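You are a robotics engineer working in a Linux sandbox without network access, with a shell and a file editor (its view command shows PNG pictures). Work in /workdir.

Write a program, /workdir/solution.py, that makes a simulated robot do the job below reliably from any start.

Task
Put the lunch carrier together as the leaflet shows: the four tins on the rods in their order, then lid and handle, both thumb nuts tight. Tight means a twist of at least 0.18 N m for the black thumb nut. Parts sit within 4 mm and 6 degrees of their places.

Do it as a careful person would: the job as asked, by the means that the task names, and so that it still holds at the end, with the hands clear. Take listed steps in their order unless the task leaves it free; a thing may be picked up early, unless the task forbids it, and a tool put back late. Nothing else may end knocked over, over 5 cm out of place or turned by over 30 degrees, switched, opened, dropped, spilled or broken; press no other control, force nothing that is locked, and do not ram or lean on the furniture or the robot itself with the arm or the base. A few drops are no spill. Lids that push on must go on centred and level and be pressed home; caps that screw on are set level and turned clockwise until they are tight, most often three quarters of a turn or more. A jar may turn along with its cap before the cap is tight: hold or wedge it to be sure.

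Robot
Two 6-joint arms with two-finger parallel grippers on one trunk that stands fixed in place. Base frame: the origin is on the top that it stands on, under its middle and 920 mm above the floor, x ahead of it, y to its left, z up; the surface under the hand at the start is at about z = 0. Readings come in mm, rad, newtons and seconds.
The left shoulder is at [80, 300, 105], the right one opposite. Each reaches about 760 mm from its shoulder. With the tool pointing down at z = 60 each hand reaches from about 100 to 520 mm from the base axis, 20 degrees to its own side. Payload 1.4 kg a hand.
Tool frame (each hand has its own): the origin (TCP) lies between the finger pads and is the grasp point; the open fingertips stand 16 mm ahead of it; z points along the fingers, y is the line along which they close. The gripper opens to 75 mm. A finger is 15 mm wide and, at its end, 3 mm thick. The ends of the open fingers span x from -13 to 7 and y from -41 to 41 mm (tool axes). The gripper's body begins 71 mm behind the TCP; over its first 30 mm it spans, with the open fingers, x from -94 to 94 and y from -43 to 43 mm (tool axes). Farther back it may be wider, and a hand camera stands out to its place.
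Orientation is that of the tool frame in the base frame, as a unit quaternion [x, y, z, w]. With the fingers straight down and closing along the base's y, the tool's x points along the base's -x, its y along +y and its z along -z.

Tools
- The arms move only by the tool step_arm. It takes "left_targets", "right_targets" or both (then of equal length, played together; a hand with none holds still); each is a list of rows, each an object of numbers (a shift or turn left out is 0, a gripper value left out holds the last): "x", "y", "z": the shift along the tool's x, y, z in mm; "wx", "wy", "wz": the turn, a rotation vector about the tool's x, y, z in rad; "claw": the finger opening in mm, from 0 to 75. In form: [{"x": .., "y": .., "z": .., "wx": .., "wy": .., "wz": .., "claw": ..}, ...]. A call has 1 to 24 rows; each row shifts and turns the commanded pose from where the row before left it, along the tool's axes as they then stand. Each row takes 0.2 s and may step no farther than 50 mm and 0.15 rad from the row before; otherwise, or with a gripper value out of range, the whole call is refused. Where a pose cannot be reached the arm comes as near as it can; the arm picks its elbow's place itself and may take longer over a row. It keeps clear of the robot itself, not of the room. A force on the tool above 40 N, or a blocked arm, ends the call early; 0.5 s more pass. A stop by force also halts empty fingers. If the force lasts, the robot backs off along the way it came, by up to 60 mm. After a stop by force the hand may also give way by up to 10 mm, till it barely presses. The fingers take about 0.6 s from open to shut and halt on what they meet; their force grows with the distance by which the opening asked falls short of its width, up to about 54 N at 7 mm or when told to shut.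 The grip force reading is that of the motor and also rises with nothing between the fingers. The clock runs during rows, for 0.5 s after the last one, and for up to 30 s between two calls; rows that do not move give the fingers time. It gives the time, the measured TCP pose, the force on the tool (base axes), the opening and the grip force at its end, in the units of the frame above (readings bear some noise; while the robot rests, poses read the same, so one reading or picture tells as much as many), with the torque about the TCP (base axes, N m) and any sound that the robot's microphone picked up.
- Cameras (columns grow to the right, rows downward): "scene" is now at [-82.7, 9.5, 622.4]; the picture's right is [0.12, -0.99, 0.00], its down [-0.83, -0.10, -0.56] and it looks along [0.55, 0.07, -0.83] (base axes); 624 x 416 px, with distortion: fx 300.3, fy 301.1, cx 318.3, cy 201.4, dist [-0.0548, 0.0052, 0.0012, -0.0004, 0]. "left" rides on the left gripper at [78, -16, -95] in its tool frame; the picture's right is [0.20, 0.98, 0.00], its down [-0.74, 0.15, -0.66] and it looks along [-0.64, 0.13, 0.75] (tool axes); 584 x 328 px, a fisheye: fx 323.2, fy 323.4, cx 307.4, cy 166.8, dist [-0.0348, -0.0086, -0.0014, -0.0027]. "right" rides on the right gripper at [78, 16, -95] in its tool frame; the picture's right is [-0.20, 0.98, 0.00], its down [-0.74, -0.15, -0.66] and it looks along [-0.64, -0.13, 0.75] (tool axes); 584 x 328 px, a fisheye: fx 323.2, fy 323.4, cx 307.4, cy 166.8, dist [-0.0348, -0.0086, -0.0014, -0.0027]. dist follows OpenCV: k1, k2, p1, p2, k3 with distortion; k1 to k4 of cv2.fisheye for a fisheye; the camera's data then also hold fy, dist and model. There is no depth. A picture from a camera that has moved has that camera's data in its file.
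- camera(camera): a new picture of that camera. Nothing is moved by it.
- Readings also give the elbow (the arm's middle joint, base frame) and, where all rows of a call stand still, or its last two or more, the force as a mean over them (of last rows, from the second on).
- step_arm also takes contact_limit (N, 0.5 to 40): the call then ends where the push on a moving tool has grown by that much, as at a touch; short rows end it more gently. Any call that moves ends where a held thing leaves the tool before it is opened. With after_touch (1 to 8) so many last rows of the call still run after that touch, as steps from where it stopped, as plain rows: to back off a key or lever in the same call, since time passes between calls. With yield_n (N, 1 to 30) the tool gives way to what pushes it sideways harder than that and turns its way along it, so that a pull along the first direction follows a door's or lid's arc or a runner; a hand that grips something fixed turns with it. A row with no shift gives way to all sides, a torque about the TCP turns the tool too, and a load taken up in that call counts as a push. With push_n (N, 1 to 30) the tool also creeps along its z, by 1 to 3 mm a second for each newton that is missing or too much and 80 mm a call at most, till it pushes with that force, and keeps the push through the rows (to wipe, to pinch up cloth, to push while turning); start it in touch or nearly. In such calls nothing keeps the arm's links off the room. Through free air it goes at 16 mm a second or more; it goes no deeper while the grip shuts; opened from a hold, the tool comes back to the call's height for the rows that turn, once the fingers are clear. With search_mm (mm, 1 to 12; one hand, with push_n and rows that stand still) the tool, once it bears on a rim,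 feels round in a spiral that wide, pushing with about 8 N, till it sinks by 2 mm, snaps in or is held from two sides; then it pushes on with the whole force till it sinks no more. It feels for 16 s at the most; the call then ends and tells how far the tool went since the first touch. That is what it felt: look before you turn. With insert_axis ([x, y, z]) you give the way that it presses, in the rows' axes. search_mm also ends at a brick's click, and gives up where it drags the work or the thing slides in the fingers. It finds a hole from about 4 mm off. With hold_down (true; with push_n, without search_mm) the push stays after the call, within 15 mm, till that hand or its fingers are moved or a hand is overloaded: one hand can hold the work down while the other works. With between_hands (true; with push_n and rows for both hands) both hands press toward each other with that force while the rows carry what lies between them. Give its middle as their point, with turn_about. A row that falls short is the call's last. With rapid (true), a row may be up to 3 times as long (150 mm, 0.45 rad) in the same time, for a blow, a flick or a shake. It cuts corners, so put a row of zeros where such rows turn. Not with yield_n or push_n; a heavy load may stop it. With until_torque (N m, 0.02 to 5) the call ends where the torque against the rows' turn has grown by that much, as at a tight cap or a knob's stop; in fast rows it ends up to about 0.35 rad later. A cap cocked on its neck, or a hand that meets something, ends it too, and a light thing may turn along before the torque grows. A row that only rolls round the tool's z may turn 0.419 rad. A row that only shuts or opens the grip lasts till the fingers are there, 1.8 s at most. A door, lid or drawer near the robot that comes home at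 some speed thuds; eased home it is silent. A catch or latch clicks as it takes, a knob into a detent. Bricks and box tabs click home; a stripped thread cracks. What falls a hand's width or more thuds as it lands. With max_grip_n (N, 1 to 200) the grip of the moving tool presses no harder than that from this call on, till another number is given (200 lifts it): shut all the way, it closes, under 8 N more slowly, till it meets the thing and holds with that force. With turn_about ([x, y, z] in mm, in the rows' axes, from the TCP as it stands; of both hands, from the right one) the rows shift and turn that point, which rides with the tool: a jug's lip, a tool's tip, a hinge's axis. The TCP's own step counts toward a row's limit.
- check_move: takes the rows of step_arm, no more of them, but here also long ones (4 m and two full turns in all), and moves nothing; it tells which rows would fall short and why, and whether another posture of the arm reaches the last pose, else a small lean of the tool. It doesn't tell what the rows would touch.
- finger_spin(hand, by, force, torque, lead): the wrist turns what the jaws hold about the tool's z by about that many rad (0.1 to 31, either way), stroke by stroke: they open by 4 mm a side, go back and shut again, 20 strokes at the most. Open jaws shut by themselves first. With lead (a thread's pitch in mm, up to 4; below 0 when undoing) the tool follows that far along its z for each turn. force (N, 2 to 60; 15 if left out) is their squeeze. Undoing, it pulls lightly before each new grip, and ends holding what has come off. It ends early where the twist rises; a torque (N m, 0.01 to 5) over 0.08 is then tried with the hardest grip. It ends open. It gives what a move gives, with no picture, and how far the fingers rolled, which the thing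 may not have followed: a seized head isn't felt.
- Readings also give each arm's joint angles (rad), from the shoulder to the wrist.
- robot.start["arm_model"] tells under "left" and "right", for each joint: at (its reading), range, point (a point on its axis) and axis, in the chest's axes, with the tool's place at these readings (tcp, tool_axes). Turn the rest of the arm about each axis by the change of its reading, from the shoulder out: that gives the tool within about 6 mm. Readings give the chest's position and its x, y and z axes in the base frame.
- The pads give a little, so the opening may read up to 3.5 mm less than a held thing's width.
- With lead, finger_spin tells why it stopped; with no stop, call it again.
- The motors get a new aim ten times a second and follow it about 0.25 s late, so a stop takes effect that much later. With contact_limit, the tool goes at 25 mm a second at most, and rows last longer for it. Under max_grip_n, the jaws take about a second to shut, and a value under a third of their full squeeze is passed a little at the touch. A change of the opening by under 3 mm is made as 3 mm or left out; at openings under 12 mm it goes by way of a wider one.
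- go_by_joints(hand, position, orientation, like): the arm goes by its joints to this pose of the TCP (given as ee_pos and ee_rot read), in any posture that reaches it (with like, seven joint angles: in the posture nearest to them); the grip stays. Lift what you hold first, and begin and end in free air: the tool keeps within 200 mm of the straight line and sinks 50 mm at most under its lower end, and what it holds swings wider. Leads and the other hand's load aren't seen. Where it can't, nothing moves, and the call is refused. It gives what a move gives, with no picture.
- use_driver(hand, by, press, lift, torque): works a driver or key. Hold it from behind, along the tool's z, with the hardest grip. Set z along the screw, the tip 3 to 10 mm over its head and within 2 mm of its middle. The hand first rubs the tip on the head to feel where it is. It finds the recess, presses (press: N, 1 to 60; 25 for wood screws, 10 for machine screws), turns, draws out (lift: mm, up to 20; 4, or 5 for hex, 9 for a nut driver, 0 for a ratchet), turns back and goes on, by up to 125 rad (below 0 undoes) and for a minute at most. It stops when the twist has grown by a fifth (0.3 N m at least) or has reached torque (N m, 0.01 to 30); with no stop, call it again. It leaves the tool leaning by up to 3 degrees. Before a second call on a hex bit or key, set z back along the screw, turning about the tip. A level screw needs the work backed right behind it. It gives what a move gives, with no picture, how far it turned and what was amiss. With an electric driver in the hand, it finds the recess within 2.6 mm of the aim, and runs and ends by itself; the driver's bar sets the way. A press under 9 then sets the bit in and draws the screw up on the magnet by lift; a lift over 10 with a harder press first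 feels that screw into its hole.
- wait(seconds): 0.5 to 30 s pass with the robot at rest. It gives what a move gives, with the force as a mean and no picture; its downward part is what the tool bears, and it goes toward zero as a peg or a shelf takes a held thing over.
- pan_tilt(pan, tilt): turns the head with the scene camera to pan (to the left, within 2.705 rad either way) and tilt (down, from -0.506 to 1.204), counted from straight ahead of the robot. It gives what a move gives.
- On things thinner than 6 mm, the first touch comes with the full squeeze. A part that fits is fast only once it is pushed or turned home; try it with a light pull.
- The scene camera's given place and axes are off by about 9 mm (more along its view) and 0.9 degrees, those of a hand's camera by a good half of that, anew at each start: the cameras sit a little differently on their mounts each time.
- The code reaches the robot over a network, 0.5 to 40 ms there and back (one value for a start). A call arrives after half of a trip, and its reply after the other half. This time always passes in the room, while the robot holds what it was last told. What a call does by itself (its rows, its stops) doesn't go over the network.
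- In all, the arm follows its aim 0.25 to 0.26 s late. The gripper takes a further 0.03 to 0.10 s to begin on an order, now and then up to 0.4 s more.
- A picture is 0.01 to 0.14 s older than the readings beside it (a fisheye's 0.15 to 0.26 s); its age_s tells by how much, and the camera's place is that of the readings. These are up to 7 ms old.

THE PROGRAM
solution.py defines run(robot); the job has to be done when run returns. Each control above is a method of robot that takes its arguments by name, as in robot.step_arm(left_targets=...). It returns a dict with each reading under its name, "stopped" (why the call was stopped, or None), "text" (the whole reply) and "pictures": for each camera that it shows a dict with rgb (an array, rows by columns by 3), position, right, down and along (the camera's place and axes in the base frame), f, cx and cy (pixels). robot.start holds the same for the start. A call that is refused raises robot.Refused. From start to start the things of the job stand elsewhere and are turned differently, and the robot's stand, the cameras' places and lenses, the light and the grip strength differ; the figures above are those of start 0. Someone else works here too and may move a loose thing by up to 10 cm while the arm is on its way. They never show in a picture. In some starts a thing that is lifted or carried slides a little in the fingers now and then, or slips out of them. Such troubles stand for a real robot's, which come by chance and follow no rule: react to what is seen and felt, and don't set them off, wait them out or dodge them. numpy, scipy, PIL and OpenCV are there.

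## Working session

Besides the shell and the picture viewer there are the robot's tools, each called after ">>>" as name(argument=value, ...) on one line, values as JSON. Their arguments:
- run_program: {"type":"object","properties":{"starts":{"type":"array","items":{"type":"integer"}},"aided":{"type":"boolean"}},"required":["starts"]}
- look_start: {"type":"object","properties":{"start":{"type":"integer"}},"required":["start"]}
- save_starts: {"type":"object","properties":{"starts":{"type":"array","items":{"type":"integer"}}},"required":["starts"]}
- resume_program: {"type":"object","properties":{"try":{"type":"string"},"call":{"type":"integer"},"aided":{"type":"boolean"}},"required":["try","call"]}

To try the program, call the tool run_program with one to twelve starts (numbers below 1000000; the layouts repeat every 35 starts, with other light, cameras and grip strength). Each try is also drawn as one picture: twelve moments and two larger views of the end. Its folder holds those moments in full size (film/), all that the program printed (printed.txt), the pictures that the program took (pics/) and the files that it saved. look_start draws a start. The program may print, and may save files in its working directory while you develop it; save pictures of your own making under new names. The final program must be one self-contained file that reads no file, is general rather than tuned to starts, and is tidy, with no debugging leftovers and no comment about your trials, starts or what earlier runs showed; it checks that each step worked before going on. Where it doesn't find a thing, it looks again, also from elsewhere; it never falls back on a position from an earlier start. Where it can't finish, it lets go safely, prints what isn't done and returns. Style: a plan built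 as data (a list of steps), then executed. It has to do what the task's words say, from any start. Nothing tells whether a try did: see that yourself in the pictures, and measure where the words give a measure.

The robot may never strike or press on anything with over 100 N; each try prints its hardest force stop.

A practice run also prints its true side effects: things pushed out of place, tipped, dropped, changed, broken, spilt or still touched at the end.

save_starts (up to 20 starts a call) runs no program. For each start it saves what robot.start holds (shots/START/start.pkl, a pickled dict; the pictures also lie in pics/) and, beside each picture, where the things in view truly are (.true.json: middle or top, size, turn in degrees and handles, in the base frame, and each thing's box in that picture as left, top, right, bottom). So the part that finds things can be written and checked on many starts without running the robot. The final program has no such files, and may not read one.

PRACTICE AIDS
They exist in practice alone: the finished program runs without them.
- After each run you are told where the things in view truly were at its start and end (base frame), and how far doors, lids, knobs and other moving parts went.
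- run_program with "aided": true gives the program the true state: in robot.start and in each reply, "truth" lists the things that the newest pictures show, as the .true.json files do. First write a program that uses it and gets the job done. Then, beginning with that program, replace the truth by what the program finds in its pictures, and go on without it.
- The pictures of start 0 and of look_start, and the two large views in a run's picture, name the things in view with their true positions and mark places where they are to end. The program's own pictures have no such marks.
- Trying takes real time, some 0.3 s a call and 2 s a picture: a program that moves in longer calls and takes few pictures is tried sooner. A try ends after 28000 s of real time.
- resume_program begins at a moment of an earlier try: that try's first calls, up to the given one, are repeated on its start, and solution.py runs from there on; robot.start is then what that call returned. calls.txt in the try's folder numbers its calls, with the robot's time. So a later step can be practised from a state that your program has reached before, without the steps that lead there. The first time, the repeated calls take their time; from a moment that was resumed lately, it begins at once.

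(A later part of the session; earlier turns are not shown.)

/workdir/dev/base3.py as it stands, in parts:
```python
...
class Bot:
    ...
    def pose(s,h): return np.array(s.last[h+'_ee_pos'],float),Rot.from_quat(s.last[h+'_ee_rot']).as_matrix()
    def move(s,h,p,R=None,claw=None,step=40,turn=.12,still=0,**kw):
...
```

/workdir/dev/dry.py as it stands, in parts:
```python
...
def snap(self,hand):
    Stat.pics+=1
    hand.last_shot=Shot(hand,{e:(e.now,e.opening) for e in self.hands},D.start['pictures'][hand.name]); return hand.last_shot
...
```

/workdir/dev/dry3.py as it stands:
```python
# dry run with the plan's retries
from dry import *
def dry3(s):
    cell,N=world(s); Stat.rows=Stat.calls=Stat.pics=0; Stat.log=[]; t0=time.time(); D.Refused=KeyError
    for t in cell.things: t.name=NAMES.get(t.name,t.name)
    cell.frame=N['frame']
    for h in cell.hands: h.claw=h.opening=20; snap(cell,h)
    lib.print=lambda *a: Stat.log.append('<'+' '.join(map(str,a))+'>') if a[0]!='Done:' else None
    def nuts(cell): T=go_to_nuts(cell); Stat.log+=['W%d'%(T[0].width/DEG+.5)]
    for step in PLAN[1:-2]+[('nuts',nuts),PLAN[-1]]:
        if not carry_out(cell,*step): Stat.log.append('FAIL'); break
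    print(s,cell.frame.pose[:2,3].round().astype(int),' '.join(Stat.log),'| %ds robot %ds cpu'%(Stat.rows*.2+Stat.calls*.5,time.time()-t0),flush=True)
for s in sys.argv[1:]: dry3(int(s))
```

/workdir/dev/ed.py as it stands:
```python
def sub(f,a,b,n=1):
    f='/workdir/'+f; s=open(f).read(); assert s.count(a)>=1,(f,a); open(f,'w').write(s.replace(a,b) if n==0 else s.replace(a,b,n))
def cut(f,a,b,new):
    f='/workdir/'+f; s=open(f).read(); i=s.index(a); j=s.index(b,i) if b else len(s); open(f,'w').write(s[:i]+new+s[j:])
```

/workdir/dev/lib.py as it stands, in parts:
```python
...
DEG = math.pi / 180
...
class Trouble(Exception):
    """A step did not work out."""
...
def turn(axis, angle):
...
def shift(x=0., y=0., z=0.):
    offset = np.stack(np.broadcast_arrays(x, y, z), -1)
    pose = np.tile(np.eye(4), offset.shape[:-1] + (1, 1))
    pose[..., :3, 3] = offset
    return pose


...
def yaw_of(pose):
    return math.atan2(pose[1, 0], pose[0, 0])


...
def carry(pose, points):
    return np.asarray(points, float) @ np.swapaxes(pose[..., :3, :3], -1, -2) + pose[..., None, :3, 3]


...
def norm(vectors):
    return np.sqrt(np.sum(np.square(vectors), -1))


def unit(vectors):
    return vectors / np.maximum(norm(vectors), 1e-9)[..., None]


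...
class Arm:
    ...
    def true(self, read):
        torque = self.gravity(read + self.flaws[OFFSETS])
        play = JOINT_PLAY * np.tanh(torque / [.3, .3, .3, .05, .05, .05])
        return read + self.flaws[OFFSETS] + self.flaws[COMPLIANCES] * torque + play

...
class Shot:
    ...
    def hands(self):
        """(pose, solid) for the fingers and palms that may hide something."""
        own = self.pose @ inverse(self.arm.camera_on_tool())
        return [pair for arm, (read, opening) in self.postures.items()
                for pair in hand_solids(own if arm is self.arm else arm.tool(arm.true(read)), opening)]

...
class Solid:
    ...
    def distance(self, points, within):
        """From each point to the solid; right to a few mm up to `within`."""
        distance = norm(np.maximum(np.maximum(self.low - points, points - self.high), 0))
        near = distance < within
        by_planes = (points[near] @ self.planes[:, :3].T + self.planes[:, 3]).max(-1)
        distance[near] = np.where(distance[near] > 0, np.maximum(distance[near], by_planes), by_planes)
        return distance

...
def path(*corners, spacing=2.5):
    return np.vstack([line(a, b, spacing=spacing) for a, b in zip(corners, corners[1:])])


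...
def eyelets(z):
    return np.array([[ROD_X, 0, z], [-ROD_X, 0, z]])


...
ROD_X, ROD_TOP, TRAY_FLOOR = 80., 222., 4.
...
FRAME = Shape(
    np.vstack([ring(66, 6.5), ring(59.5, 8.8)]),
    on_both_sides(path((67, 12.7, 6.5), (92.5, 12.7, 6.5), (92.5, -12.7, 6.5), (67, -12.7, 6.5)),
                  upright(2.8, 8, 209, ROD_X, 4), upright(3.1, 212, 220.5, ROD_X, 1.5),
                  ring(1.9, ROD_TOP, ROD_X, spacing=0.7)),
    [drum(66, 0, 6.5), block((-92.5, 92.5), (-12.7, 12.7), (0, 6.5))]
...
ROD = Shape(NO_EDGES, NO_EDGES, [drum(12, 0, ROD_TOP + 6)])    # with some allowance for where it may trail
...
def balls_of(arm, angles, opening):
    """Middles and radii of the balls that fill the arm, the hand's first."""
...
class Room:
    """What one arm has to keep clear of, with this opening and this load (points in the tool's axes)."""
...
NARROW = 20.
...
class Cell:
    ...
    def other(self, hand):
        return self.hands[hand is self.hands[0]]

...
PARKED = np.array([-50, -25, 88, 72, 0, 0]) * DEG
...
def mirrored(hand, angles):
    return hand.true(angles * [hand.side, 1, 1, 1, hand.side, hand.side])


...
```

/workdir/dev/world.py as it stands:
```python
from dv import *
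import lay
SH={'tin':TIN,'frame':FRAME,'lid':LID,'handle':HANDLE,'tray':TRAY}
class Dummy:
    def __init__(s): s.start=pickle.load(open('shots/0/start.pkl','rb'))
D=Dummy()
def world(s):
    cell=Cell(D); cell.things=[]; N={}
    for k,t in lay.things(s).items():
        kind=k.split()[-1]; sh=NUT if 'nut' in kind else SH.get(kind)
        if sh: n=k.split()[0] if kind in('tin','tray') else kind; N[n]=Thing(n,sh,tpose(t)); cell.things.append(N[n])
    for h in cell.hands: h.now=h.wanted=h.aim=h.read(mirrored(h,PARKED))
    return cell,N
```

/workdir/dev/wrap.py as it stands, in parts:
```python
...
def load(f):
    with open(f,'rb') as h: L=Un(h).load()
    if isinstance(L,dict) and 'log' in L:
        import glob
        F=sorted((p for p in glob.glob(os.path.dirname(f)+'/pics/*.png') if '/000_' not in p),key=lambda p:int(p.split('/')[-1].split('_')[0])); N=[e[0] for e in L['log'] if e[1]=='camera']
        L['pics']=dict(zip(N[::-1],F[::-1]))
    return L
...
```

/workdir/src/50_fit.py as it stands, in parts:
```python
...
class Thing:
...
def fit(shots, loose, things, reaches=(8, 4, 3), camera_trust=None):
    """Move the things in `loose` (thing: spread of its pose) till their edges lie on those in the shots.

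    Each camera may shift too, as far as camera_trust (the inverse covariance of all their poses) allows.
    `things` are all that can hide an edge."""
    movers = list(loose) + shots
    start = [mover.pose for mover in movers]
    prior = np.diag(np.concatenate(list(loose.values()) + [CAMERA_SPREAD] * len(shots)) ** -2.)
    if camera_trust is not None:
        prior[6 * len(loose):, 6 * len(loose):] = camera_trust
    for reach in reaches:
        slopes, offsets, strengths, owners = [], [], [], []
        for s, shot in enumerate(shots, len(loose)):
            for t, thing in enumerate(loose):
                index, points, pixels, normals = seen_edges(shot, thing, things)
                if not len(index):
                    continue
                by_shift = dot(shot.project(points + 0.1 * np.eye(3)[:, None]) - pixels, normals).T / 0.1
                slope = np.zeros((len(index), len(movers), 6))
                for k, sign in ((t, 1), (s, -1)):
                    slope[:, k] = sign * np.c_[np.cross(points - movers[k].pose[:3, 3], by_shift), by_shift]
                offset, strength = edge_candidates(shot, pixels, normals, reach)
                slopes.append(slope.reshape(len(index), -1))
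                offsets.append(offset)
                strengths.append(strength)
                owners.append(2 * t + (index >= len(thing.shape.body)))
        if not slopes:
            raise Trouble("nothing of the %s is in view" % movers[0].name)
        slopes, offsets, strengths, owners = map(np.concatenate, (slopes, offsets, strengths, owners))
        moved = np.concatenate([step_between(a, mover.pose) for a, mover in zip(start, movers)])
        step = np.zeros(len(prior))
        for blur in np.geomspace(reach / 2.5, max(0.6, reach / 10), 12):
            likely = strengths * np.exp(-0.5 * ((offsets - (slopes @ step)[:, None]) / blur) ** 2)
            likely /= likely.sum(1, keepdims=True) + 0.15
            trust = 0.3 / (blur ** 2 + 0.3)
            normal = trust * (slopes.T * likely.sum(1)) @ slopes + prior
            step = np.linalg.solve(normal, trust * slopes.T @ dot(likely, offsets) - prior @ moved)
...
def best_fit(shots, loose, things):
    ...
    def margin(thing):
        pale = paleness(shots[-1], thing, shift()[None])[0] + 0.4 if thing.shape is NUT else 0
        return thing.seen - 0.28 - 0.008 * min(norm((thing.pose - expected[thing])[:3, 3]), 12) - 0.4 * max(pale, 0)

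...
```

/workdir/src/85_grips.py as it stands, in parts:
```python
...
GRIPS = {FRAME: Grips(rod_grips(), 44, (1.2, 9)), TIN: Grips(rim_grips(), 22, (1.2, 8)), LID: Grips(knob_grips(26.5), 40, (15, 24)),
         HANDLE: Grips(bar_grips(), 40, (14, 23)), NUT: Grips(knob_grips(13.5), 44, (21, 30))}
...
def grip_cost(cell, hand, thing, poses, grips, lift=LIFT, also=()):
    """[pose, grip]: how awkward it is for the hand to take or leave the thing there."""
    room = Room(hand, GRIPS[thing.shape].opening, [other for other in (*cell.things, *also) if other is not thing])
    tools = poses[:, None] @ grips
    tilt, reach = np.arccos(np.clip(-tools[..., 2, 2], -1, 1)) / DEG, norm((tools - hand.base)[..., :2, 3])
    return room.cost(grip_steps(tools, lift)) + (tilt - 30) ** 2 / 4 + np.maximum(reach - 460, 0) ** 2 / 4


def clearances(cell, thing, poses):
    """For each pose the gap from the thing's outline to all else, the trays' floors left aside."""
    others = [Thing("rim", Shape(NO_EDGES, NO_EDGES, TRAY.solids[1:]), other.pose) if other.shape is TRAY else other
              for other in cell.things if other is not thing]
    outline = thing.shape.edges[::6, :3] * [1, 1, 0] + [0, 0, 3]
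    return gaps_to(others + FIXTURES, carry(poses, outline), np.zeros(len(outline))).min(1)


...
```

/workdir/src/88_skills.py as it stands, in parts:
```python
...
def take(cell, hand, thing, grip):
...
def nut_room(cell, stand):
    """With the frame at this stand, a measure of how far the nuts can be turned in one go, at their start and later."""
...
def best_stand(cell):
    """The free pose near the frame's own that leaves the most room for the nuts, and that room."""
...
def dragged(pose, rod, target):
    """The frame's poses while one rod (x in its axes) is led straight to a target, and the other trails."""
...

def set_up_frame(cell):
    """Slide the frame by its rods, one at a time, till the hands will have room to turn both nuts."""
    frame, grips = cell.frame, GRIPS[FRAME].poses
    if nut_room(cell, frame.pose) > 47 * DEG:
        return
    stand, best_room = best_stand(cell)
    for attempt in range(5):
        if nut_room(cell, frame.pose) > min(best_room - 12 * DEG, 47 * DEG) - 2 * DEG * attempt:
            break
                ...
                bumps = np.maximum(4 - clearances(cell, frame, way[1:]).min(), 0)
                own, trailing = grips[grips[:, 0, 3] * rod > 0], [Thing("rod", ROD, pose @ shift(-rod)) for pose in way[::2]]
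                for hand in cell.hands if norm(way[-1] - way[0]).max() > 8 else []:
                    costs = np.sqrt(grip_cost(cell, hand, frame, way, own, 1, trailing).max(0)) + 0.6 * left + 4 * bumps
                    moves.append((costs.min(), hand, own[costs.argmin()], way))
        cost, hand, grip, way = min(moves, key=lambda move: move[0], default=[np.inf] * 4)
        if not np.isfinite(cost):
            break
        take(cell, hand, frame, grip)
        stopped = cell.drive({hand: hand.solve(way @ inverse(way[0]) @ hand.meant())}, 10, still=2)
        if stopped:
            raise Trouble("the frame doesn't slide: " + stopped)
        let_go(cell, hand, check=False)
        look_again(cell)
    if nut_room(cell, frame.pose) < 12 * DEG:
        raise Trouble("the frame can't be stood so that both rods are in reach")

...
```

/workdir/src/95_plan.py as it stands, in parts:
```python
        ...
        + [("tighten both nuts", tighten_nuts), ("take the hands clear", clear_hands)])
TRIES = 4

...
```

```bash
cd /workdir; export OMP_NUM_THREADS=1; PYTHONPATH=dev python3 - <<'E'
from ed import *
sub('src/50_fit.py','''shift()[None])[0] + 0.4 if''','''shift()[None])[0] + 0.5 if''')
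sub('src/50_fit.py','''        if not slopes:
            raise Trouble("nothing of the %s is in view" % movers[0].name)
''','''        if not slopes:
            return
''')
sub('src/50_fit.py','''        prior[6 * len(loose):, 6 * len(loose):] = camera_trust
    for reach''','''        prior[6 * len(loose):, 6 * len(loose):] = camera_trust
    for thing in loose:
        thing.support, thing.seen = (0., 0.), 0.
    for reach''')
sub('src/85_grips.py','''    """[pose, grip]: how awkward it is for the hand to take or leave the thing there."""
    room = Room(hand, GRIPS[thing.shape].opening, [other for other in (*cell.things, *also) if other is not thing])
''','''    """[pose, grip]: how awkward it is for the hand to take or leave the thing there, with the other arm parked."""
    middles, radii = balls_of(cell.other(hand), mirrored(cell.other(hand), PARKED), NARROW)
    room = Room(hand, GRIPS[thing.shape].opening, [other for other in (*cell.things, *also) if other is not thing],
                other_arm=(middles[radii > 40], radii[radii > 40] + 8))
''')
cut('src/88_skills.py','def set_up_frame(cell):','''        take(cell, hand, frame, grip)''','''def drags(cell, pose, stand, overshoot=False):
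    """The ways to slide the frame from a pose towards the stand: (cost, hand, grip, poses on the way).

    A rod is led to its place there, or, with overshoot, also so far beyond that the other rod trails to it."""
    grips, ends = GRIPS[FRAME].poses, carry(stand, eyelets(0))[:, :2]
    for rod in (ROD_X, -ROD_X):
        own, beyond = grips[grips[:, 0, 3] * rod > 0], 2 * ROD_X * unit(ends - carry(pose, [[-rod, 0, 0]])[0, :2])
        for target in [*ends] + overshoot * [*(ends + beyond)]:
            way = dragged(pose, rod, target)
            bumps = np.maximum(4 - clearances(cell, cell.frame, way[1:]).min(), 0)
            trailing = [Thing("rod", ROD, each @ shift(-rod)) for each in way[::2]]
            costs = np.sqrt([grip_cost(cell, hand, cell.frame, way, own, 1, trailing).max(0) for hand in cell.hands])
            which, grip = np.unravel_index(costs.argmin(), costs.shape)
            if np.isfinite(costs.min()) and norm(way[-1] - way[0]).max() > 8:
                yield costs.min() + 6 * bumps, cell.hands[which], own[grip], way


def cost_to_go(cell, pose, stand, moves):
    """What it costs to get the frame from a pose to the stand; what so many drags leave counts by its distance."""
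    left = min(norm(carry(pose - end, eyelets(0))).sum() for end in (stand, stand @ turn(Z, math.pi)))
    onward = drags(cell, pose, stand) if moves else []
    return min([0.8 * left] + [cost + 15 + cost_to_go(cell, way[-1], stand, moves - 1) for cost, _, _, way in onward])


def set_up_frame(cell):
    """Slide the frame by its rods, one at a time, till the hands will have room to turn both nuts."""
    frame = cell.frame
    if nut_room(cell, frame.pose) > 47 * DEG:
        return
    stand, best_room = best_stand(cell)
    for attempt in range(5):
        if nut_room(cell, frame.pose) > min(best_room - 12 * DEG, 47 * DEG) - 2 * DEG * attempt:
            break
        moves = list(drags(cell, frame.pose, stand, overshoot=True))
        if not moves:
            break
        _, hand, grip, way = min(moves, key=lambda move: move[0] + cost_to_go(cell, move[3][-1], stand, 1))
''')
sub('src/95_plan.py','TRIES = 4','TRIES = 6')
E
grep -n "take(cell, hand, frame" -B3 -A8 src/88_skills.py; python3 dev/build.py; cat dev/top.py; (ONLY=1 python3 dev/dry.py $(seq 0 2 34) > /tmp/a.txt &  ONLY=1 python3 dev/dry.py $(seq 1 2 33) > /tmp/b.txt; wait); sort -n /tmp/a.txt /tmp/b.txt | sed 's/FAIL.*|//' | cut -c1-150
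```

```text
220-        if not moves:
221-            break
222-        _, hand, grip, way = min(moves, key=lambda move: move[0] + cost_to_go(cell, move[3][-1], stand, 1))
223:        take(cell, hand, frame, grip)
224-        stopped = cell.drive({hand: hand.solve(way @ inverse(way[0]) @ hand.meant())}, 10, still=2)
225-        if stopped:
226-            raise Trouble("the frame doesn't slide: " + stopped)
227-        let_go(cell, hand, check=False)
228-        look_again(cell)
229-    if nut_room(cell, frame.pose) < 12 * DEG:
230-        raise Trouble("the frame can't be stood so that both rods are in reach")
231-
from dry import *
def draw(cell,ways=()):
    im=np.full((520,700,3),255,np.uint8); P=lambda p:(int(350-(p[1]-100)*0.6),int(500-p[0]*0.75*0.8))
    for t in cell.things+FIXTURES[:3]:
        for s in t.shape.solids:
            p=carry(t.pose,s.points); h=cv2.convexHull(np.array([P(q) for q in p])); cv2.polylines(im,[h],True,(200,0,0) if t.shape is FRAME else (0,0,0) if t.shape is not TRAY else (170,170,170),1)
    for k,w in enumerate(ways):
        a,b=carry(w,eyelets(0)); cv2.line(im,P(a),P(b),(0,0,255) if k else (0,160,0),2); cv2.circle(im,P(w[:3,3]),int(66*.6),(0,0,255) if k else (0,160,0),1)
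    return im[80:]
ims=[]
for s in map(int,sys.argv[1:]):
    cell,N=world(s); cell.frame=N['frame']
    for h in cell.hands: h.claw=h.opening=20; snap(cell,h)
    st,r=best_stand(cell); print(s,st[:2,3],yaw_of(st)/DEG,r/DEG); ws=[st]
    lib.look_again=lambda cell:[park(cell,h) for h in cell.hands]+[ws.append(cell.frame.pose),print('  ',cell.frame.pose[:2,3].round(),round(yaw_of(cell.frame.pose)/DEG))]
    f0=cell.frame.pose
    try: set_up_frame(cell)
    except Trouble as e: print(e)
    cell.frame.pose=f0
    ims.append(draw(cell,ws))
while len(ims)%2: ims.append(ims[0]*0)
cv2.imwrite('/tmp/top.png',np.vstack([np.hstack(ims[i:i+2]) for i in range(0,len(ims),2)]))
0 [344 180] R-20 fr:l fr:l R65 y99  58s robot 6 pics 14s cpu
1 [322 202] R20 fr:l fr:l R55 y100  53s robot 6 pics 12s cpu
2 [397  87] R65 R65 y90  0s robot 2 pics 0s cpu
3 [366  87] R-10 fr:l fr:l R65 y79  59s robot 6 pics 15s cpu
4 [317 127] R-20 fr:l R65 y127  33s robot 4 pics 9s cpu
5 [348  93] R-20 fr:l fr:l R60 y76  61s robot 6 pics 15s cpu
6 [310  76] R-20 fr:l R65 y121  32s robot 4 pics 12s cpu
7 [344 177] R-10 fr:l fr:l R65 y99  57s robot 6 pics 14s cpu
8 [366 257] R-20 fr:l fr:l R40 y90  53s robot 6 pics 12s cpu
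9 [358 136] R45 fr:l R65 y94  24s robot 4 pics 5s cpu
10 [334 184] R40 fr:l R50 y92  24s robot 4 pics 6s cpu
11 [396  92] R65 R65 y88  0s robot 2 pics 0s cpu
12 [349 107] R-20 fr:l fr:l R65 y96  63s robot 6 pics 16s cpu
13 [307  81] R-20 fr:l R65 y124  34s robot 4 pics 10s cpu
14 [354  83] R65 R65 y86  0s robot 2 pics 0s cpu
15 [348 119] R-20 fr:l fr:l R65 y87  62s robot 6 pics 17s cpu
16 [403  74] R65 R65 y97  0s robot 2 pics 0s cpu
17 [362 138] R-20 fr:l fr:l R65 y92  58s robot 6 pics 15s cpu
18 [295  42] R65 R65 y90  0s robot 2 pics 0s cpu
19 [324 209] R-20 fr:l fr:r R55 y101  65s robot 6 pics 12s cpu
20 [313 224] R-20 fr:r fr:l R30 y83  63s robot 6 pics 10s cpu
21 [315  99] R-20 fr:l R65 y130  33s robot 4 pics 11s cpu
22 [364 139] R-20 fr:l fr:l R65 y101  62s robot 6 pics 14s cpu
23 [438  47] R65 R65 y101  0s robot 2 pics 0s cpu
24 [432 107] R65 R65 y92  0s robot 2 pics 0s cpu
25 [367 161] R-20 fr:l fr:l R65 y99  63s robot 6 pics 16s cpu
26 [343  71] R65 R65 y104  0s robot 2 pics 0s cpu
27 [347 110] R-20 fr:l fr:l R65 y87  62s robot 6 pics 14s cpu
28 [328 104] R-20 fr:l R60 y130  30s robot 4 pics 10s cpu
29 [352 190] R60 R60 y100  0s robot 2 pics 0s cpu
30 [385  96] R65 R65 y90  0s robot 2 pics 0s cpu
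31 [406 149] R65 R65 y89  0s robot 2 pics 0s cpu
32 [304  46] R-20 fr:l R60 y127  32s robot 4 pics 9s cpu
33 [337  94] R-20 fr:l R65 y122  31s robot 4 pics 7s cpu
34 [343 185] R20 fr:l R60 y99  28s robot 4 pics 6s cpu
```

```bash
cd /workdir; export OMP_NUM_THREADS=1; cat > dev/t57.py <<'E'
from dry import *
np.set_printoptions(precision=0,suppress=True,linewidth=160)
for s in map(int,sys.argv[1:]):
    cell,N=world(s); cell.frame=N['frame']
    for h in cell.hands: h.claw=h.opening=20; snap(cell,h)
    st,r=best_stand(cell); print(s,cell.frame.pose[:2,3],round(yaw_of(cell.frame.pose)/DEG),'->',st[:2,3],yaw_of(st)/DEG,r/DEG)
    for c,h,g,w in drags(cell,cell.frame.pose,st,True):
        print('  ',round(c),h.name[0],'rod',(w[0]@g)[:2,3],'to',(w[-1]@g)[:2,3],'end',w[-1][:2,3],round(yaw_of(w[-1])/DEG),'gap',clearances(cell,cell.frame,w[1:]).min().round(),'togo',round(cost_to_go(cell,w[-1],st,1)))
        for c,h,g,w2 in drags(cell,w[-1],st): print('        ',round(c),h.name[0],'rod',(w2[0]@g)[:2,3],'to',(w2[-1]@g)[:2,3],'left',round(cost_to_go(cell,w2[-1],st,0)))
E
python3 dev/t57.py 19 20; python3 dev/top.py 19 20 8 1
```

```text
19 [288. 254.] -180 -> [322. 209.] 100.0 55.0
   89 r rod [207. 252.] to [306. 286.] end [385. 265.] 163 gap 40.0 togo 42
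         23 l rod [307. 290.] to [333. 131.] left 132
         14 l rod [459. 240.] to [333. 131.] left 13
   14 l rod [367. 256.] to [306. 290.] end [231. 268.] -165 gap 32.0 togo 128
         18 l rod [306. 289.] to [336. 133.] left 95
   14 l rod [366. 252.] to [333. 130.] end [278. 186.] 136 gap 31.0 togo 79
         89 r rod [222. 239.] to [307. 285.] left 3
         26 l rod [336. 133.] to [306. 289.] left 191
20 [285. 223.] 166 -> [322. 223.] 90.0 40.00000000000001
   99 r rod [207. 240.] to [320. 301.] end [369. 238.] 126 gap 40.0 togo 32
         64 l rod [321. 305.] to [319. 143.] left 191
         14 l rod [414. 174.] to [320. 145.] left 3
   56 r rod [206. 241.] to [322. 140.] end [396. 174.] -157 gap 6.0 togo 44
         26 l rod [319. 143.] to [321. 305.] left 125
         14 l rod [467. 207.] to [320. 301.] left 15
   94 r rod [206. 240.] to [235.   8.] end [274.  79.] -121 gap -3.0 togo 251
   18 l rod [361. 206.] to [320. 304.] end [248. 273.] -158 gap 40.0 togo 143
         15 l rod [320. 305.] to [322. 146.] left 123
   14 l rod [360. 202.] to [319. 143.] end [260. 194.] 140 gap 27.0 togo 109
         98 r rod [200. 243.] to [321. 301.] left 7
         14 l rod [322. 146.] to [320. 304.] left 158
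   67 l rod [360. 202.] to [463. 375.] end [398. 332.] -145 gap -3.0 togo 134
         56 l rod [331. 283.] to [320. 301.] left 219
         61 l rod [331. 288.] to [320. 144.] left 59
19 [322. 209.] 100.0 55.0
   [278. 186.] 136
   [324. 209.] 101
20 [322. 223.] 90.0 40.00000000000001
   [396. 174.] -157
   [313. 224.] -97
8 [366. 257.] 90.0 40.0
   [395. 263.] 112
   [366. 257.] 90
1 [322. 202.] 100.0 55.0
   [336. 206.] -70
   [322. 202.] -80
```

View /tmp/top.png

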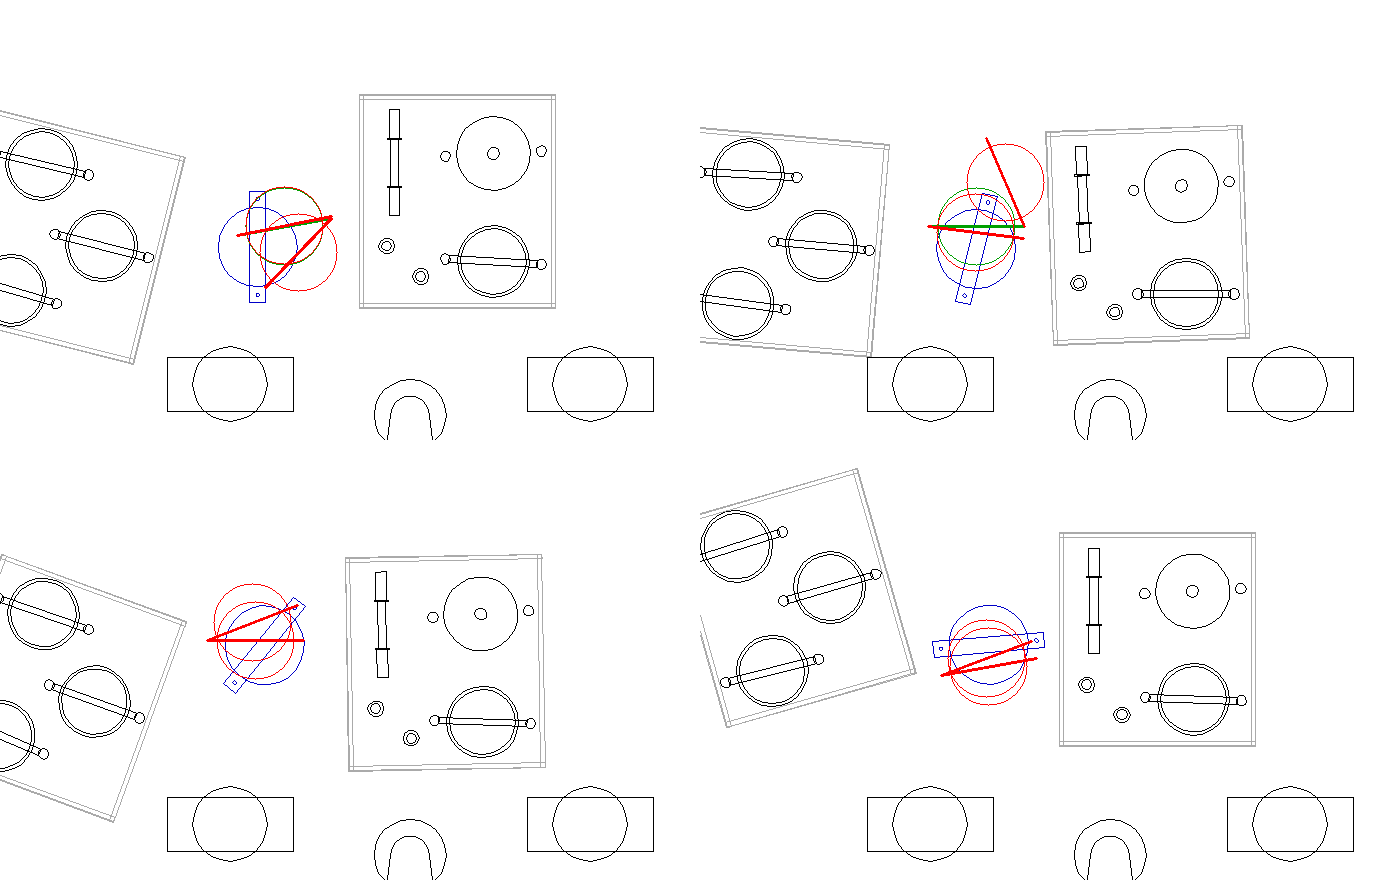

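```bash
cd /workdir; export OMP_NUM_THREADS=1; (python3 dev/dry3.py 19 20 8 1 10 34 7 0 29 2 3 4 5 6 9 11 12 13 > /tmp/a.txt 2>&1 &  python3 dev/dry3.py 30 21 22 23 24 25 26 27 28 31 32 33 14 15 16 17 18 > /tmp/b.txt 2>&1 &) ; cat src/10_geom.py src/20_arm.py src/30_shot.py; sed -n 1,60p src/40_shapes.py
```

```text
import copy
import math
from dataclasses import dataclass, field

import cv2
import numpy as np
import scipy.fft
import scipy.sparse
from scipy.spatial import ConvexHull
from scipy.spatial.transform import Rotation

DEG = math.pi / 180
X, Y, Z = 0, 1, 2


class Trouble(Exception):
    """A step did not work out."""


class NoWay(Trouble):
    """An arm has no clear way to where it should go."""


# ---------------------------------------------------------------- poses (4 x 4, mm; leading axes allowed)

def turn(axis, angle):
    angle = np.asarray(angle, float)
    pose = np.tile(np.eye(4), angle.shape + (1, 1))
    i, j = (axis + 1) % 3, (axis + 2) % 3
    pose[..., i, i] = pose[..., j, j] = np.cos(angle)
    pose[..., j, i] = np.sin(angle)
    pose[..., i, j] = -np.sin(angle)
    return pose


def shift(x=0., y=0., z=0.):
    offset = np.stack(np.broadcast_arrays(x, y, z), -1)
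    pose = np.tile(np.eye(4), offset.shape[:-1] + (1, 1))
    pose[..., :3, 3] = offset
    return pose


def pose_of(position, rotation):
    pose = np.eye(4)
    pose[:3, :3], pose[:3, 3] = rotation, position
    return pose


def standing(x, y, z, yaw):
    return shift(x, y, z) @ turn(Z, yaw)


def leaning(azimuth, tilt):
    """The tool pointing down, its fingertips leaning by tilt towards azimuth, closing horizontally."""
    return turn(Z, azimuth) @ turn(Y, math.pi - np.asarray(tilt))


def yaw_of(pose):
    return math.atan2(pose[1, 0], pose[0, 0])


def tilt_of(pose):
    return math.acos(min(1., pose[2, 2]))


def levelled(pose):
    return standing(*pose[:3, 3], yaw_of(pose))


def inverse(pose):
    return np.linalg.inv(pose)


def carry(pose, points):
    return np.asarray(points, float) @ np.swapaxes(pose[..., :3, :3], -1, -2) + pose[..., None, :3, 3]


def nudged(pose, step):
    """The pose turned about its own origin by step[:3] and shifted by step[3:], in base axes."""
    return pose_of(pose[:3, 3] + step[3:], Rotation.from_rotvec(step[:3]).as_matrix() @ pose[:3, :3])


def step_between(a, b):
    return np.r_[Rotation.from_matrix(b[:3, :3] @ a[:3, :3].T).as_rotvec(), b[:3, 3] - a[:3, 3]]


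def norm(vectors):
    return np.sqrt(np.sum(np.square(vectors), -1))


def unit(vectors):
    return vectors / np.maximum(norm(vectors), 1e-9)[..., None]


def dot(a, b):
    return np.sum(a * b, -1)


def wrapped(angle, period=2 * math.pi):
    return (angle + period / 2) % period - period / 2


def combinations(*values):
    return [grid.ravel() for grid in np.meshgrid(*values, indexing="ij")]


# ---------------------------------------------------------------- the arms

UPPER_ARM, FOREARM, WRIST_LINK = 264., (245., 0., 60.), 73.9
WRIST_TO_TCP = np.array([44., 0., 166.4])
JOINT_LOW = np.array([-2.5, -1.536, 0.42, -1.536, -1.535, -2.059])
JOINT_HIGH = np.array([2.5, 2.059, 3.054, 1.536, 1.535, 2.059])
JOINT_AXES = np.array([[0, 0, 1], [0, 1, 0], [0, 1, 0], [0, 1, 0], [-1, 0, 0], [0, 0, 1]], float)
LINK_MASSES = np.array([0., 1.2, 1.0, 0.45, 0.4, 0.7])
LINK_MIDDLES = np.array([[0, 0, 0], [0, 0, 132], [122, 0, 30], [0, 0, 37], [0, 0, 10], [4, 0, 76]], float)
JOINT_PLAY = np.array([0., 0.1, 0.1, 0.12, 0.12, 0.15]) * DEG
# An arm's flaws: joint offsets, joint compliances (per N m), errors of the camera's mount and of the arm's own mount.
OFFSETS, COMPLIANCES, CAMERA_MOUNT, ARM_MOUNT = [slice(at, at + 6) for at in range(0, 24, 6)]
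FLAW_MEAN = np.r_[np.array([0, .2, -.4, 0, 0, 0, 0, .045, .06, .27, .5, .5]) * DEG, np.zeros(7), -.75 * DEG, 0, 0, 0, 2]
FLAW_SPREAD = np.r_[np.array([.7, .7, .7, 3, 3, 3, .001, .02, .03, .1, .2, .25, .5, .5, .5]) * DEG, 4, 4, 4,
                    np.array([.7, .7, .001]) * DEG, 10, 4, 3]
JOINT_SCATTER = np.array([.11, .05, .06, .08, .09, .1]) * DEG


class Arm:
    """Kinematics of one arm. `read` angles are the motors' own; `true` angles include offsets and sag."""

    def __init__(self, name):
        self.name = name
        self.side = 1 if name == "right" else -1
        self.base = shift(60, -300 * self.side, 105)
        axes = np.array([[-.203 * self.side, -.7387, -.6428], [.9791, -.153 * self.side, -.133 * self.side],
                         [0, -.6564, .7545]])
        self.mount = pose_of([78, 16 * self.side, -95], Rotation.from_matrix(axes).as_matrix())
        self.flaws = FLAW_MEAN.copy()

    def shoulder(self):
        return nudged(self.base, self.flaws[ARM_MOUNT])

    def links(self, angles):
        """The frames of the six links, each with its origin on its joint's axis."""
        q = np.moveaxis(np.asarray(angles), -1, 0)
        chain = [self.shoulder() @ turn(Z, q[0])]
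        for link in (shift(20) @ turn(Y, q[1]), shift(z=UPPER_ARM) @ turn(Y, q[2] - math.pi / 2),
                     shift(*FOREARM) @ turn(Y, q[3] + math.pi / 2), shift(z=WRIST_LINK) @ turn(X, -q[4]),
                     turn(Z, q[5])):
            chain.append(chain[-1] @ link)
        return np.stack(chain, -3)

    def tool(self, angles):
        return self.links(angles)[..., 5, :, :] @ shift(*WRIST_TO_TCP)

    def solve(self, tool):
        """Joint angles for a pose of the tool; NaN where it is too far."""
        tool = inverse(self.shoulder()) @ tool
        tool_x, tool_z = tool[..., :3, 0], tool[..., :3, 2]
        wrist = tool[..., :3, 3] - tool[..., :3, :3] @ WRIST_TO_TCP
        azimuth = np.arctan2(wrist[..., 1], wrist[..., 0])
        plane = turn(Z, azimuth)[..., :3, :]
        outward, across, up = plane[..., 0], plane[..., 1], plane[..., 2]
        sideways = np.arcsin(np.clip(dot(tool_z, across), -1, 1))
        pitch = np.arctan2(dot(tool_z, outward), -tool_z[..., 2])
        out = dot(wrist, outward) - WRIST_LINK * np.sin(pitch) - 20
        high = wrist[..., 2] + WRIST_LINK * np.cos(pitch)
        span, forearm = np.hypot(out, high), norm(np.array(FOREARM))
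        with np.errstate(invalid="ignore"):
            shoulder = np.arctan2(out, high) - np.arccos(
                (UPPER_ARM ** 2 + span ** 2 - forearm ** 2) / (2 * UPPER_ARM * span))
            elbow = math.pi + math.atan2(FOREARM[2], FOREARM[0]) - np.arccos(
                (UPPER_ARM ** 2 + forearm ** 2 - span ** 2) / (2 * UPPER_ARM * forearm))
        unrolled = -outward * np.cos(pitch)[..., None] - up * np.sin(pitch)[..., None]
        roll = np.arctan2(dot(tool_x, np.cross(tool_z, unrolled)), dot(tool_x, unrolled))
        return np.stack([azimuth, shoulder, elbow, math.pi - pitch - shoulder - elbow, sideways, roll], -1)

    def axes(self, angles):
        links = self.links(angles)
        return links, links[..., :3, 3], (links[..., :3, :3] @ JOINT_AXES[:, :, None])[..., 0]

    def jacobian(self, angles, point):
        """How a point that rides on the tool turns and shifts with each joint."""
        _, origins, axes = self.axes(angles)
        return np.vstack([axes.T, np.cross(axes, point - origins).T])

    def gravity(self, angles):
        """The torque of the arm's weight on each joint, N m."""
        links, origins, axes = self.axes(angles)
        middles = origins + (links[..., :3, :3] @ LINK_MIDDLES[:, :, None])[..., 0]
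        moments = np.flip(np.cumsum(np.flip(middles * LINK_MASSES[:, None], -2), -2), -2)
        moments -= origins * np.cumsum(LINK_MASSES[::-1])[::-1, None]
        return 9.81e-3 * dot(np.cross(moments, [0, 0, -1]), axes)

    def true(self, read):
        torque = self.gravity(read + self.flaws[OFFSETS])
        play = JOINT_PLAY * np.tanh(torque / [.3, .3, .3, .05, .05, .05])
        return read + self.flaws[OFFSETS] + self.flaws[COMPLIANCES] * torque + play

    def read(self, true):
        read = true - self.flaws[OFFSETS]
        for _ in range(2):
            read = read + true - self.true(read)
        return read

    def room(self, true):
        """How far the nearest joint limit is, rad, a stretched elbow counting more; negative if out of reach."""
        read = true - self.flaws[OFFSETS]
        return np.nan_to_num(np.minimum((read - JOINT_LOW) * [1, 1, 0.4, 1, 1, 1], JOINT_HIGH - read).min(-1), nan=-1.)

    def camera_on_tool(self):
        return nudged(self.mount, self.flaws[CAMERA_MOUNT])

    def reading(self, reply):
        """The read angles from a reply, averaged over its two accounts of them."""
        q = np.delete(reply[self.name + "_joint angles"], 2)
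        q = np.r_[self.side * q[0], q[1:4], self.side * (math.pi / 2 - q[4]), self.side * q[5]]
        told = pose_of(reply[self.name + "_ee_pos"], Rotation.from_quat(reply[self.name + "_ee_rot"]).as_matrix())
        told = self.shoulder() @ inverse(self.base) @ told
        both = self.solve(nudged(self.tool(q), step_between(self.tool(q), told) * [.5, .5, .5, .7, .7, .7]))
        return both if np.abs(both - q).max() < 0.02 else q


# ---------------------------------------------------------------- pictures of the hand cameras

class Shot:
    """A fisheye picture by one arm, with the read angles and openings of both: {arm: (angles, opening)}."""

    def __init__(self, arm, postures, picture):
        self.arm, self.postures, self.read = arm, postures, postures[arm][0]
        self.rgb = np.asarray(picture["rgb"], np.uint8)
        self.focal, self.middle = np.array([[picture["f"], picture["fy"]], [picture["cx"], picture["cy"]]])
        self.bend = list(picture["dist"][:4])[::-1] + [1.]
        self.kept_gradients = None
        self.pose = arm.tool(arm.true(self.read)) @ arm.camera_on_tool()

    def hands(self):
        """(pose, solid) for the fingers and palms that may hide something."""
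        own = self.pose @ inverse(self.arm.camera_on_tool())
        return [pair for arm, (read, opening) in self.postures.items()
                for pair in hand_solids(own if arm is self.arm else arm.tool(arm.true(read)), opening)]

    def rays(self, pixels):
        """Unit directions in the camera's axes."""
        flat = (pixels - self.middle) / self.focal
        angle = radius = norm(flat)
        for _ in range(6):
            angle = radius / np.polyval(self.bend, angle ** 2)
        return np.c_[unit(flat) * np.sin(angle)[:, None], np.cos(angle)]

    def project(self, points):
        local = (points - self.pose[:3, 3]) @ self.pose[:3, :3]
        angle = np.minimum(np.arctan2(norm(local[..., :2]), local[..., 2]), 1.4)
        return self.middle + self.focal * unit(local[..., :2]) * (angle * np.polyval(self.bend, angle ** 2))[..., None]

    def gradients(self):
        """The change of colour per pixel to the right and downward, relative to the brightness around."""
        if self.kept_gradients is None:
            colour = cv2.GaussianBlur(self.rgb.astype(np.float32), (0, 0), 0.6)
            level = cv2.GaussianBlur(colour.mean(2), (0, 0), 6)[..., None] + 50
            self.kept_gradients = np.float16([cv2.Scharr(colour, -1, *way) / 32 / level for way in ((1, 0), (0, 1))])
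        return np.float32(self.kept_gradients)

    def edge_tensors(self):
        """Per pixel the structure tensor (xx, xy, yy) of its edge, levelled out and a little blurred."""
        by_x, by_y = self.gradients()
        tensor = np.dstack([dot(by_x, by_x), dot(by_x, by_y), dot(by_y, by_y)])
        return cv2.GaussianBlur(tensor / (tensor[..., :1] + tensor[..., 2:] + 0.05 ** 2), (0, 0), 1.2)


def landmarks(shot):
    """Distinct spots of a picture: their pixels, rays and descriptions."""
    grey = cv2.cvtColor(shot.rgb, cv2.COLOR_RGB2GRAY)
    grey = (255 * np.minimum(grey / np.percentile(grey, 99), 1) ** 0.7).astype(np.uint8)
    spots, words = cv2.SIFT_create(1500, contrastThreshold=0.015, enable_precise_upscale=True).detectAndCompute(grey, None)
    pixels = np.array([spot.pt for spot in spots]).reshape(-1, 2)
    keep = (norm(pixels - shot.middle) < 310) & (np.array([spot.size for spot in spots]) < 9)
    words = words[keep] if len(spots) else np.zeros((0, 128), np.float32)
    return pixels[keep], shot.rays(pixels[keep]), np.sqrt(words / words.sum(1, keepdims=True))


def shared_landmarks(shots):
    """For all pairs of pictures the spots that both show: (first picture, second picture, first ray, second ray)."""
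    marks = [landmarks(shot) for shot in shots]
    found = []
    for i, (pixels_i, rays_i, words_i) in enumerate(marks):
        for j, (pixels_j, rays_j, words_j) in enumerate(marks[:i]):
            if min(len(words_i), len(words_j)) < 10 or norm(shots[i].pose[:3, 3] - shots[j].pose[:3, 3]) < 50:
                continue
            alike = words_i @ words_j.T
            own, best = np.arange(len(alike)), alike.argmax(1)
            mutual, first = alike.argmax(0)[best] == own, alike[own, best]
            alike[own, best] = 0
            keep = mutual & (1 - first < 0.56 * (1 - alike.max(1))) & (norm(pixels_i - pixels_j[best]) > 4)
            if keep.sum() >= 6:
                found.append((np.full(keep.sum(), i), np.full(keep.sum(), j), rays_i[keep], rays_j[best[keep]]))
    if not found:
        raise Trouble("the pictures have nothing in common")
    return [np.concatenate(column) for column in zip(*found)]


class Calibration:
    """Finds the arms' flaws from pictures: the rays to each spot that two of them share have to meet."""

    def __init__(self, arms, shots):
        self.arms, self.shots = arms, shots
        self.mean = np.r_[np.zeros(6 * len(shots)), np.tile(FLAW_MEAN, len(arms))]
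        self.spread = np.r_[np.tile(JOINT_SCATTER, len(shots)), np.tile(FLAW_SPREAD, len(arms))]
        self.state = self.mean.copy()
        self.moves = self.pose_cameras()
        self.pairs = shared_landmarks(shots)
        for tolerance in np.r_[np.geomspace(0.08, 0.001, 22), [0.001] * 5]:
            self.covariance, self.meeting = self.improve(tolerance)

    def pose_cameras(self):
        """Set the flaws and the cameras' poses from the state; returns how the poses change with it."""
        count, flaws = len(self.shots), len(FLAW_MEAN)
        moves = np.zeros((6 * count, len(self.state)))
        for arm, values in zip(self.arms, self.state[6 * count:].reshape(-1, flaws)):
            arm.flaws = values.copy()
        for i, shot in enumerate(self.shots):
            arm, own, at = shot.arm, slice(6 * i, 6 * i + 6), 6 * count + flaws * self.arms.index(shot.arm)
            angles = arm.true(shot.read) + self.state[own]
            tool = arm.tool(angles)
            shot.pose = tool @ arm.camera_on_tool()
            joints, by_shoulder = arm.jacobian(angles, shot.pose[:3, 3]), np.eye(6)
            by_shoulder[3:, :3] = np.cross(np.eye(3), (shot.pose - arm.shoulder())[:3, 3]).T
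            moves[own, own] = joints
            moves[own, at:at + flaws] = np.c_[joints, joints * arm.gravity(angles), np.kron(np.eye(2), tool[:3, :3]),
                                              by_shoulder]
        return moves

    def improve(self, tolerance):
        first, second, rays_a, rays_b = self.pairs
        poses = np.array([shot.pose for shot in self.shots])
        a = (poses[first, :3, :3] @ rays_a[:, :, None])[..., 0]
        b = (poses[second, :3, :3] @ rays_b[:, :, None])[..., 0]
        between = poses[second, :3, 3] - poses[first, :3, 3]
        way = unit(between)
        size = np.hypot(norm(np.cross(way, a)), norm(np.cross(way, b))) + 0.05
        miss = dot(np.cross(a, b), way)
        meet = (dot(a - b, way) > -3 * tolerance) / (1 + (miss / size / tolerance) ** 2)
        weight = meet / size / (2 * tolerance)
        by_shift = (np.cross(a, b) - miss[:, None] * way) / norm(between)[:, None]
        slopes = np.c_[np.cross(a, np.cross(b, way)), -by_shift, np.cross(b, np.cross(way, a)), by_shift]
        columns = np.c_[6 * first[:, None] + np.arange(6), 6 * second[:, None] + np.arange(6)].ravel()
        slopes = scipy.sparse.csr_matrix(((slopes * weight[:, None]).ravel(), (np.arange(len(columns)) // 12, columns)),
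                                         (len(first), len(self.moves)))
        covariance = np.linalg.inv(self.moves.T @ (slopes.T @ slopes).toarray() @ self.moves + np.diag(self.spread ** -2))
        self.state -= covariance @ (self.moves.T @ (slopes.T @ (miss * weight))
                                    + (self.state - self.mean) / self.spread ** 2)
        self.moves = self.pose_cameras()
        return covariance, int(np.sum(meet > 0.2))

    def anchor(self, loose, things):
        """Settle what rays alone leave open (scale, height, the level) by things of known size on the table."""
        before = [shot.pose for shot in self.shots]
        trust = np.linalg.inv(self.moves @ self.covariance @ self.moves.T)
        fit(self.shots, loose, things, (16, 11, 7, 4, 3), trust)
        steps = np.concatenate([step_between(pose, shot.pose) for pose, shot in zip(before, self.shots)])
        self.state += self.covariance @ self.moves.T @ trust @ steps
        self.moves = self.pose_cameras()


# ---------------------------------------------------------------- shapes: edges to look for, solids that hide and block

class Solid:
    """The convex hull of some points."""

    def __init__(self, points):
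        self.points = np.array(points, float)
        self.planes = np.unique(ConvexHull(self.points).equations.round(4), axis=0)
        self.low, self.high = self.points.min(0), self.points.max(0)

    def distance(self, points, within):
        """From each point to the solid; right to a few mm up to `within`."""
        distance = norm(np.maximum(np.maximum(self.low - points, points - self.high), 0))
        near = distance < within
        by_planes = (points[near] @ self.planes[:, :3].T + self.planes[:, 3]).max(-1)
        distance[near] = np.where(distance[near] > 0, np.maximum(distance[near], by_planes), by_planes)
        return distance

    def hides(self, eye, points, grown):
        outside = self.planes[:, :3] @ eye + self.planes[:, 3] - grown
        rate = (points - eye) @ self.planes[:, :3].T
        crossing = -outside / np.where(np.abs(rate) < 1e-9, 1e-9, rate)
        return np.where(rate <= -1e-9, crossing, 0).max(1) < np.where(rate > -1e-9, crossing, 1).min(1, initial=1)


def drum(radius, bottom, top, x=0., top_radius=None):
    angles = np.linspace(0, 2 * math.pi, 24 if radius > 20 else 10, endpoint=False)
    return Solid([(x + r * math.cos(a), r * math.sin(a), z) for a in angles
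                  for r, z in ((radius, bottom), (top_radius or radius, top))])


def block(xs, ys, zs):
    return Solid(np.transpose(combinations(xs, ys, zs)))


def edge_points(points, tangents, thickness):
    """Rows of (point, tangent, signed offset): an edge itself, or the two outlines of a tube around it."""
    return np.vstack([np.c_[points, tangents, np.full(len(points), offset)] for offset in {thickness, -thickness}])


def ring(radius, z, x=0., tube=0., spacing=None):
    count = round(2 * math.pi * radius / (spacing or (4 if radius > 20 else 2)))
    angles = np.arange(count) * 2 * math.pi / count
    cos, sin, zero = np.cos(angles), np.sin(angles), np.zeros(count)
    return edge_points(np.c_[x + radius * cos, radius * sin, zero + z], np.c_[-sin, cos, zero], tube)


def line(start, end, tube=0., spacing=2.5):
    start, end = np.array(start, float), np.array(end, float)
    count = math.ceil(norm(end - start) / spacing)
    points = start + ((np.arange(count) + 0.5) / count)[:, None] * (end - start)
    return edge_points(points, np.tile(unit(end - start), (count, 1)), tube)


def upright(radius, bottom, top, x=0., spacing=2.5):
    return line((x, 0, bottom), (x, 0, top), radius, spacing)
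```

```bash
cd /workdir; export OMP_NUM_THREADS=1; ls shots | sort -n | tr '\n' ' '; cat > dev/t58.py <<'E'
import json,glob,numpy as np,cv2,os,re
ims=[];S=[]
for s in range(35):
    f='shots/%d/pics/000_scene.png'%s
    if not os.path.exists(f): continue
    T=json.load(open(f.replace('.png','.true.json'))); T=T if isinstance(T,list) else T.get('things',T)
    b=[t for t in T if 'leaflet' in t['name']]
    if not b: continue
    l,t,r,bt=[int(v) for v in b[0]['box']]; im=cv2.imread(f)[max(t,0):bt,max(l,0):r]
    im=cv2.resize(im,(260,200),interpolation=cv2.INTER_CUBIC); cv2.putText(im,str(s),(2,14),0,0.5,(0,255,255),2); ims.append(im); S.append(s)
print(S); ims+=[ims[0]*0]*(-len(ims)%7); cv2.imwrite('dev/m1.png',np.vstack([np.hstack(ims[i:i+7]) for i in range(0,len(ims),7)]))
E
python3 dev/t58.py
```

```text
0 1 2 3 4 5 6 7 8 9 10 11 12 13 14 15 16 17 18 19 20 21 22 23 24 25 26 27 28 29 30 31 32 33 34 35 36 37 38 39 [0, 1, 2, 3, 4, 5, 6, 7, 8, 9, 10, 11, 12, 13, 14, 15, 16, 17, 18, 19, 20, 21, 22, 23, 24, 25, 26, 27, 28, 29, 30, 31, 32, 33, 34]
```

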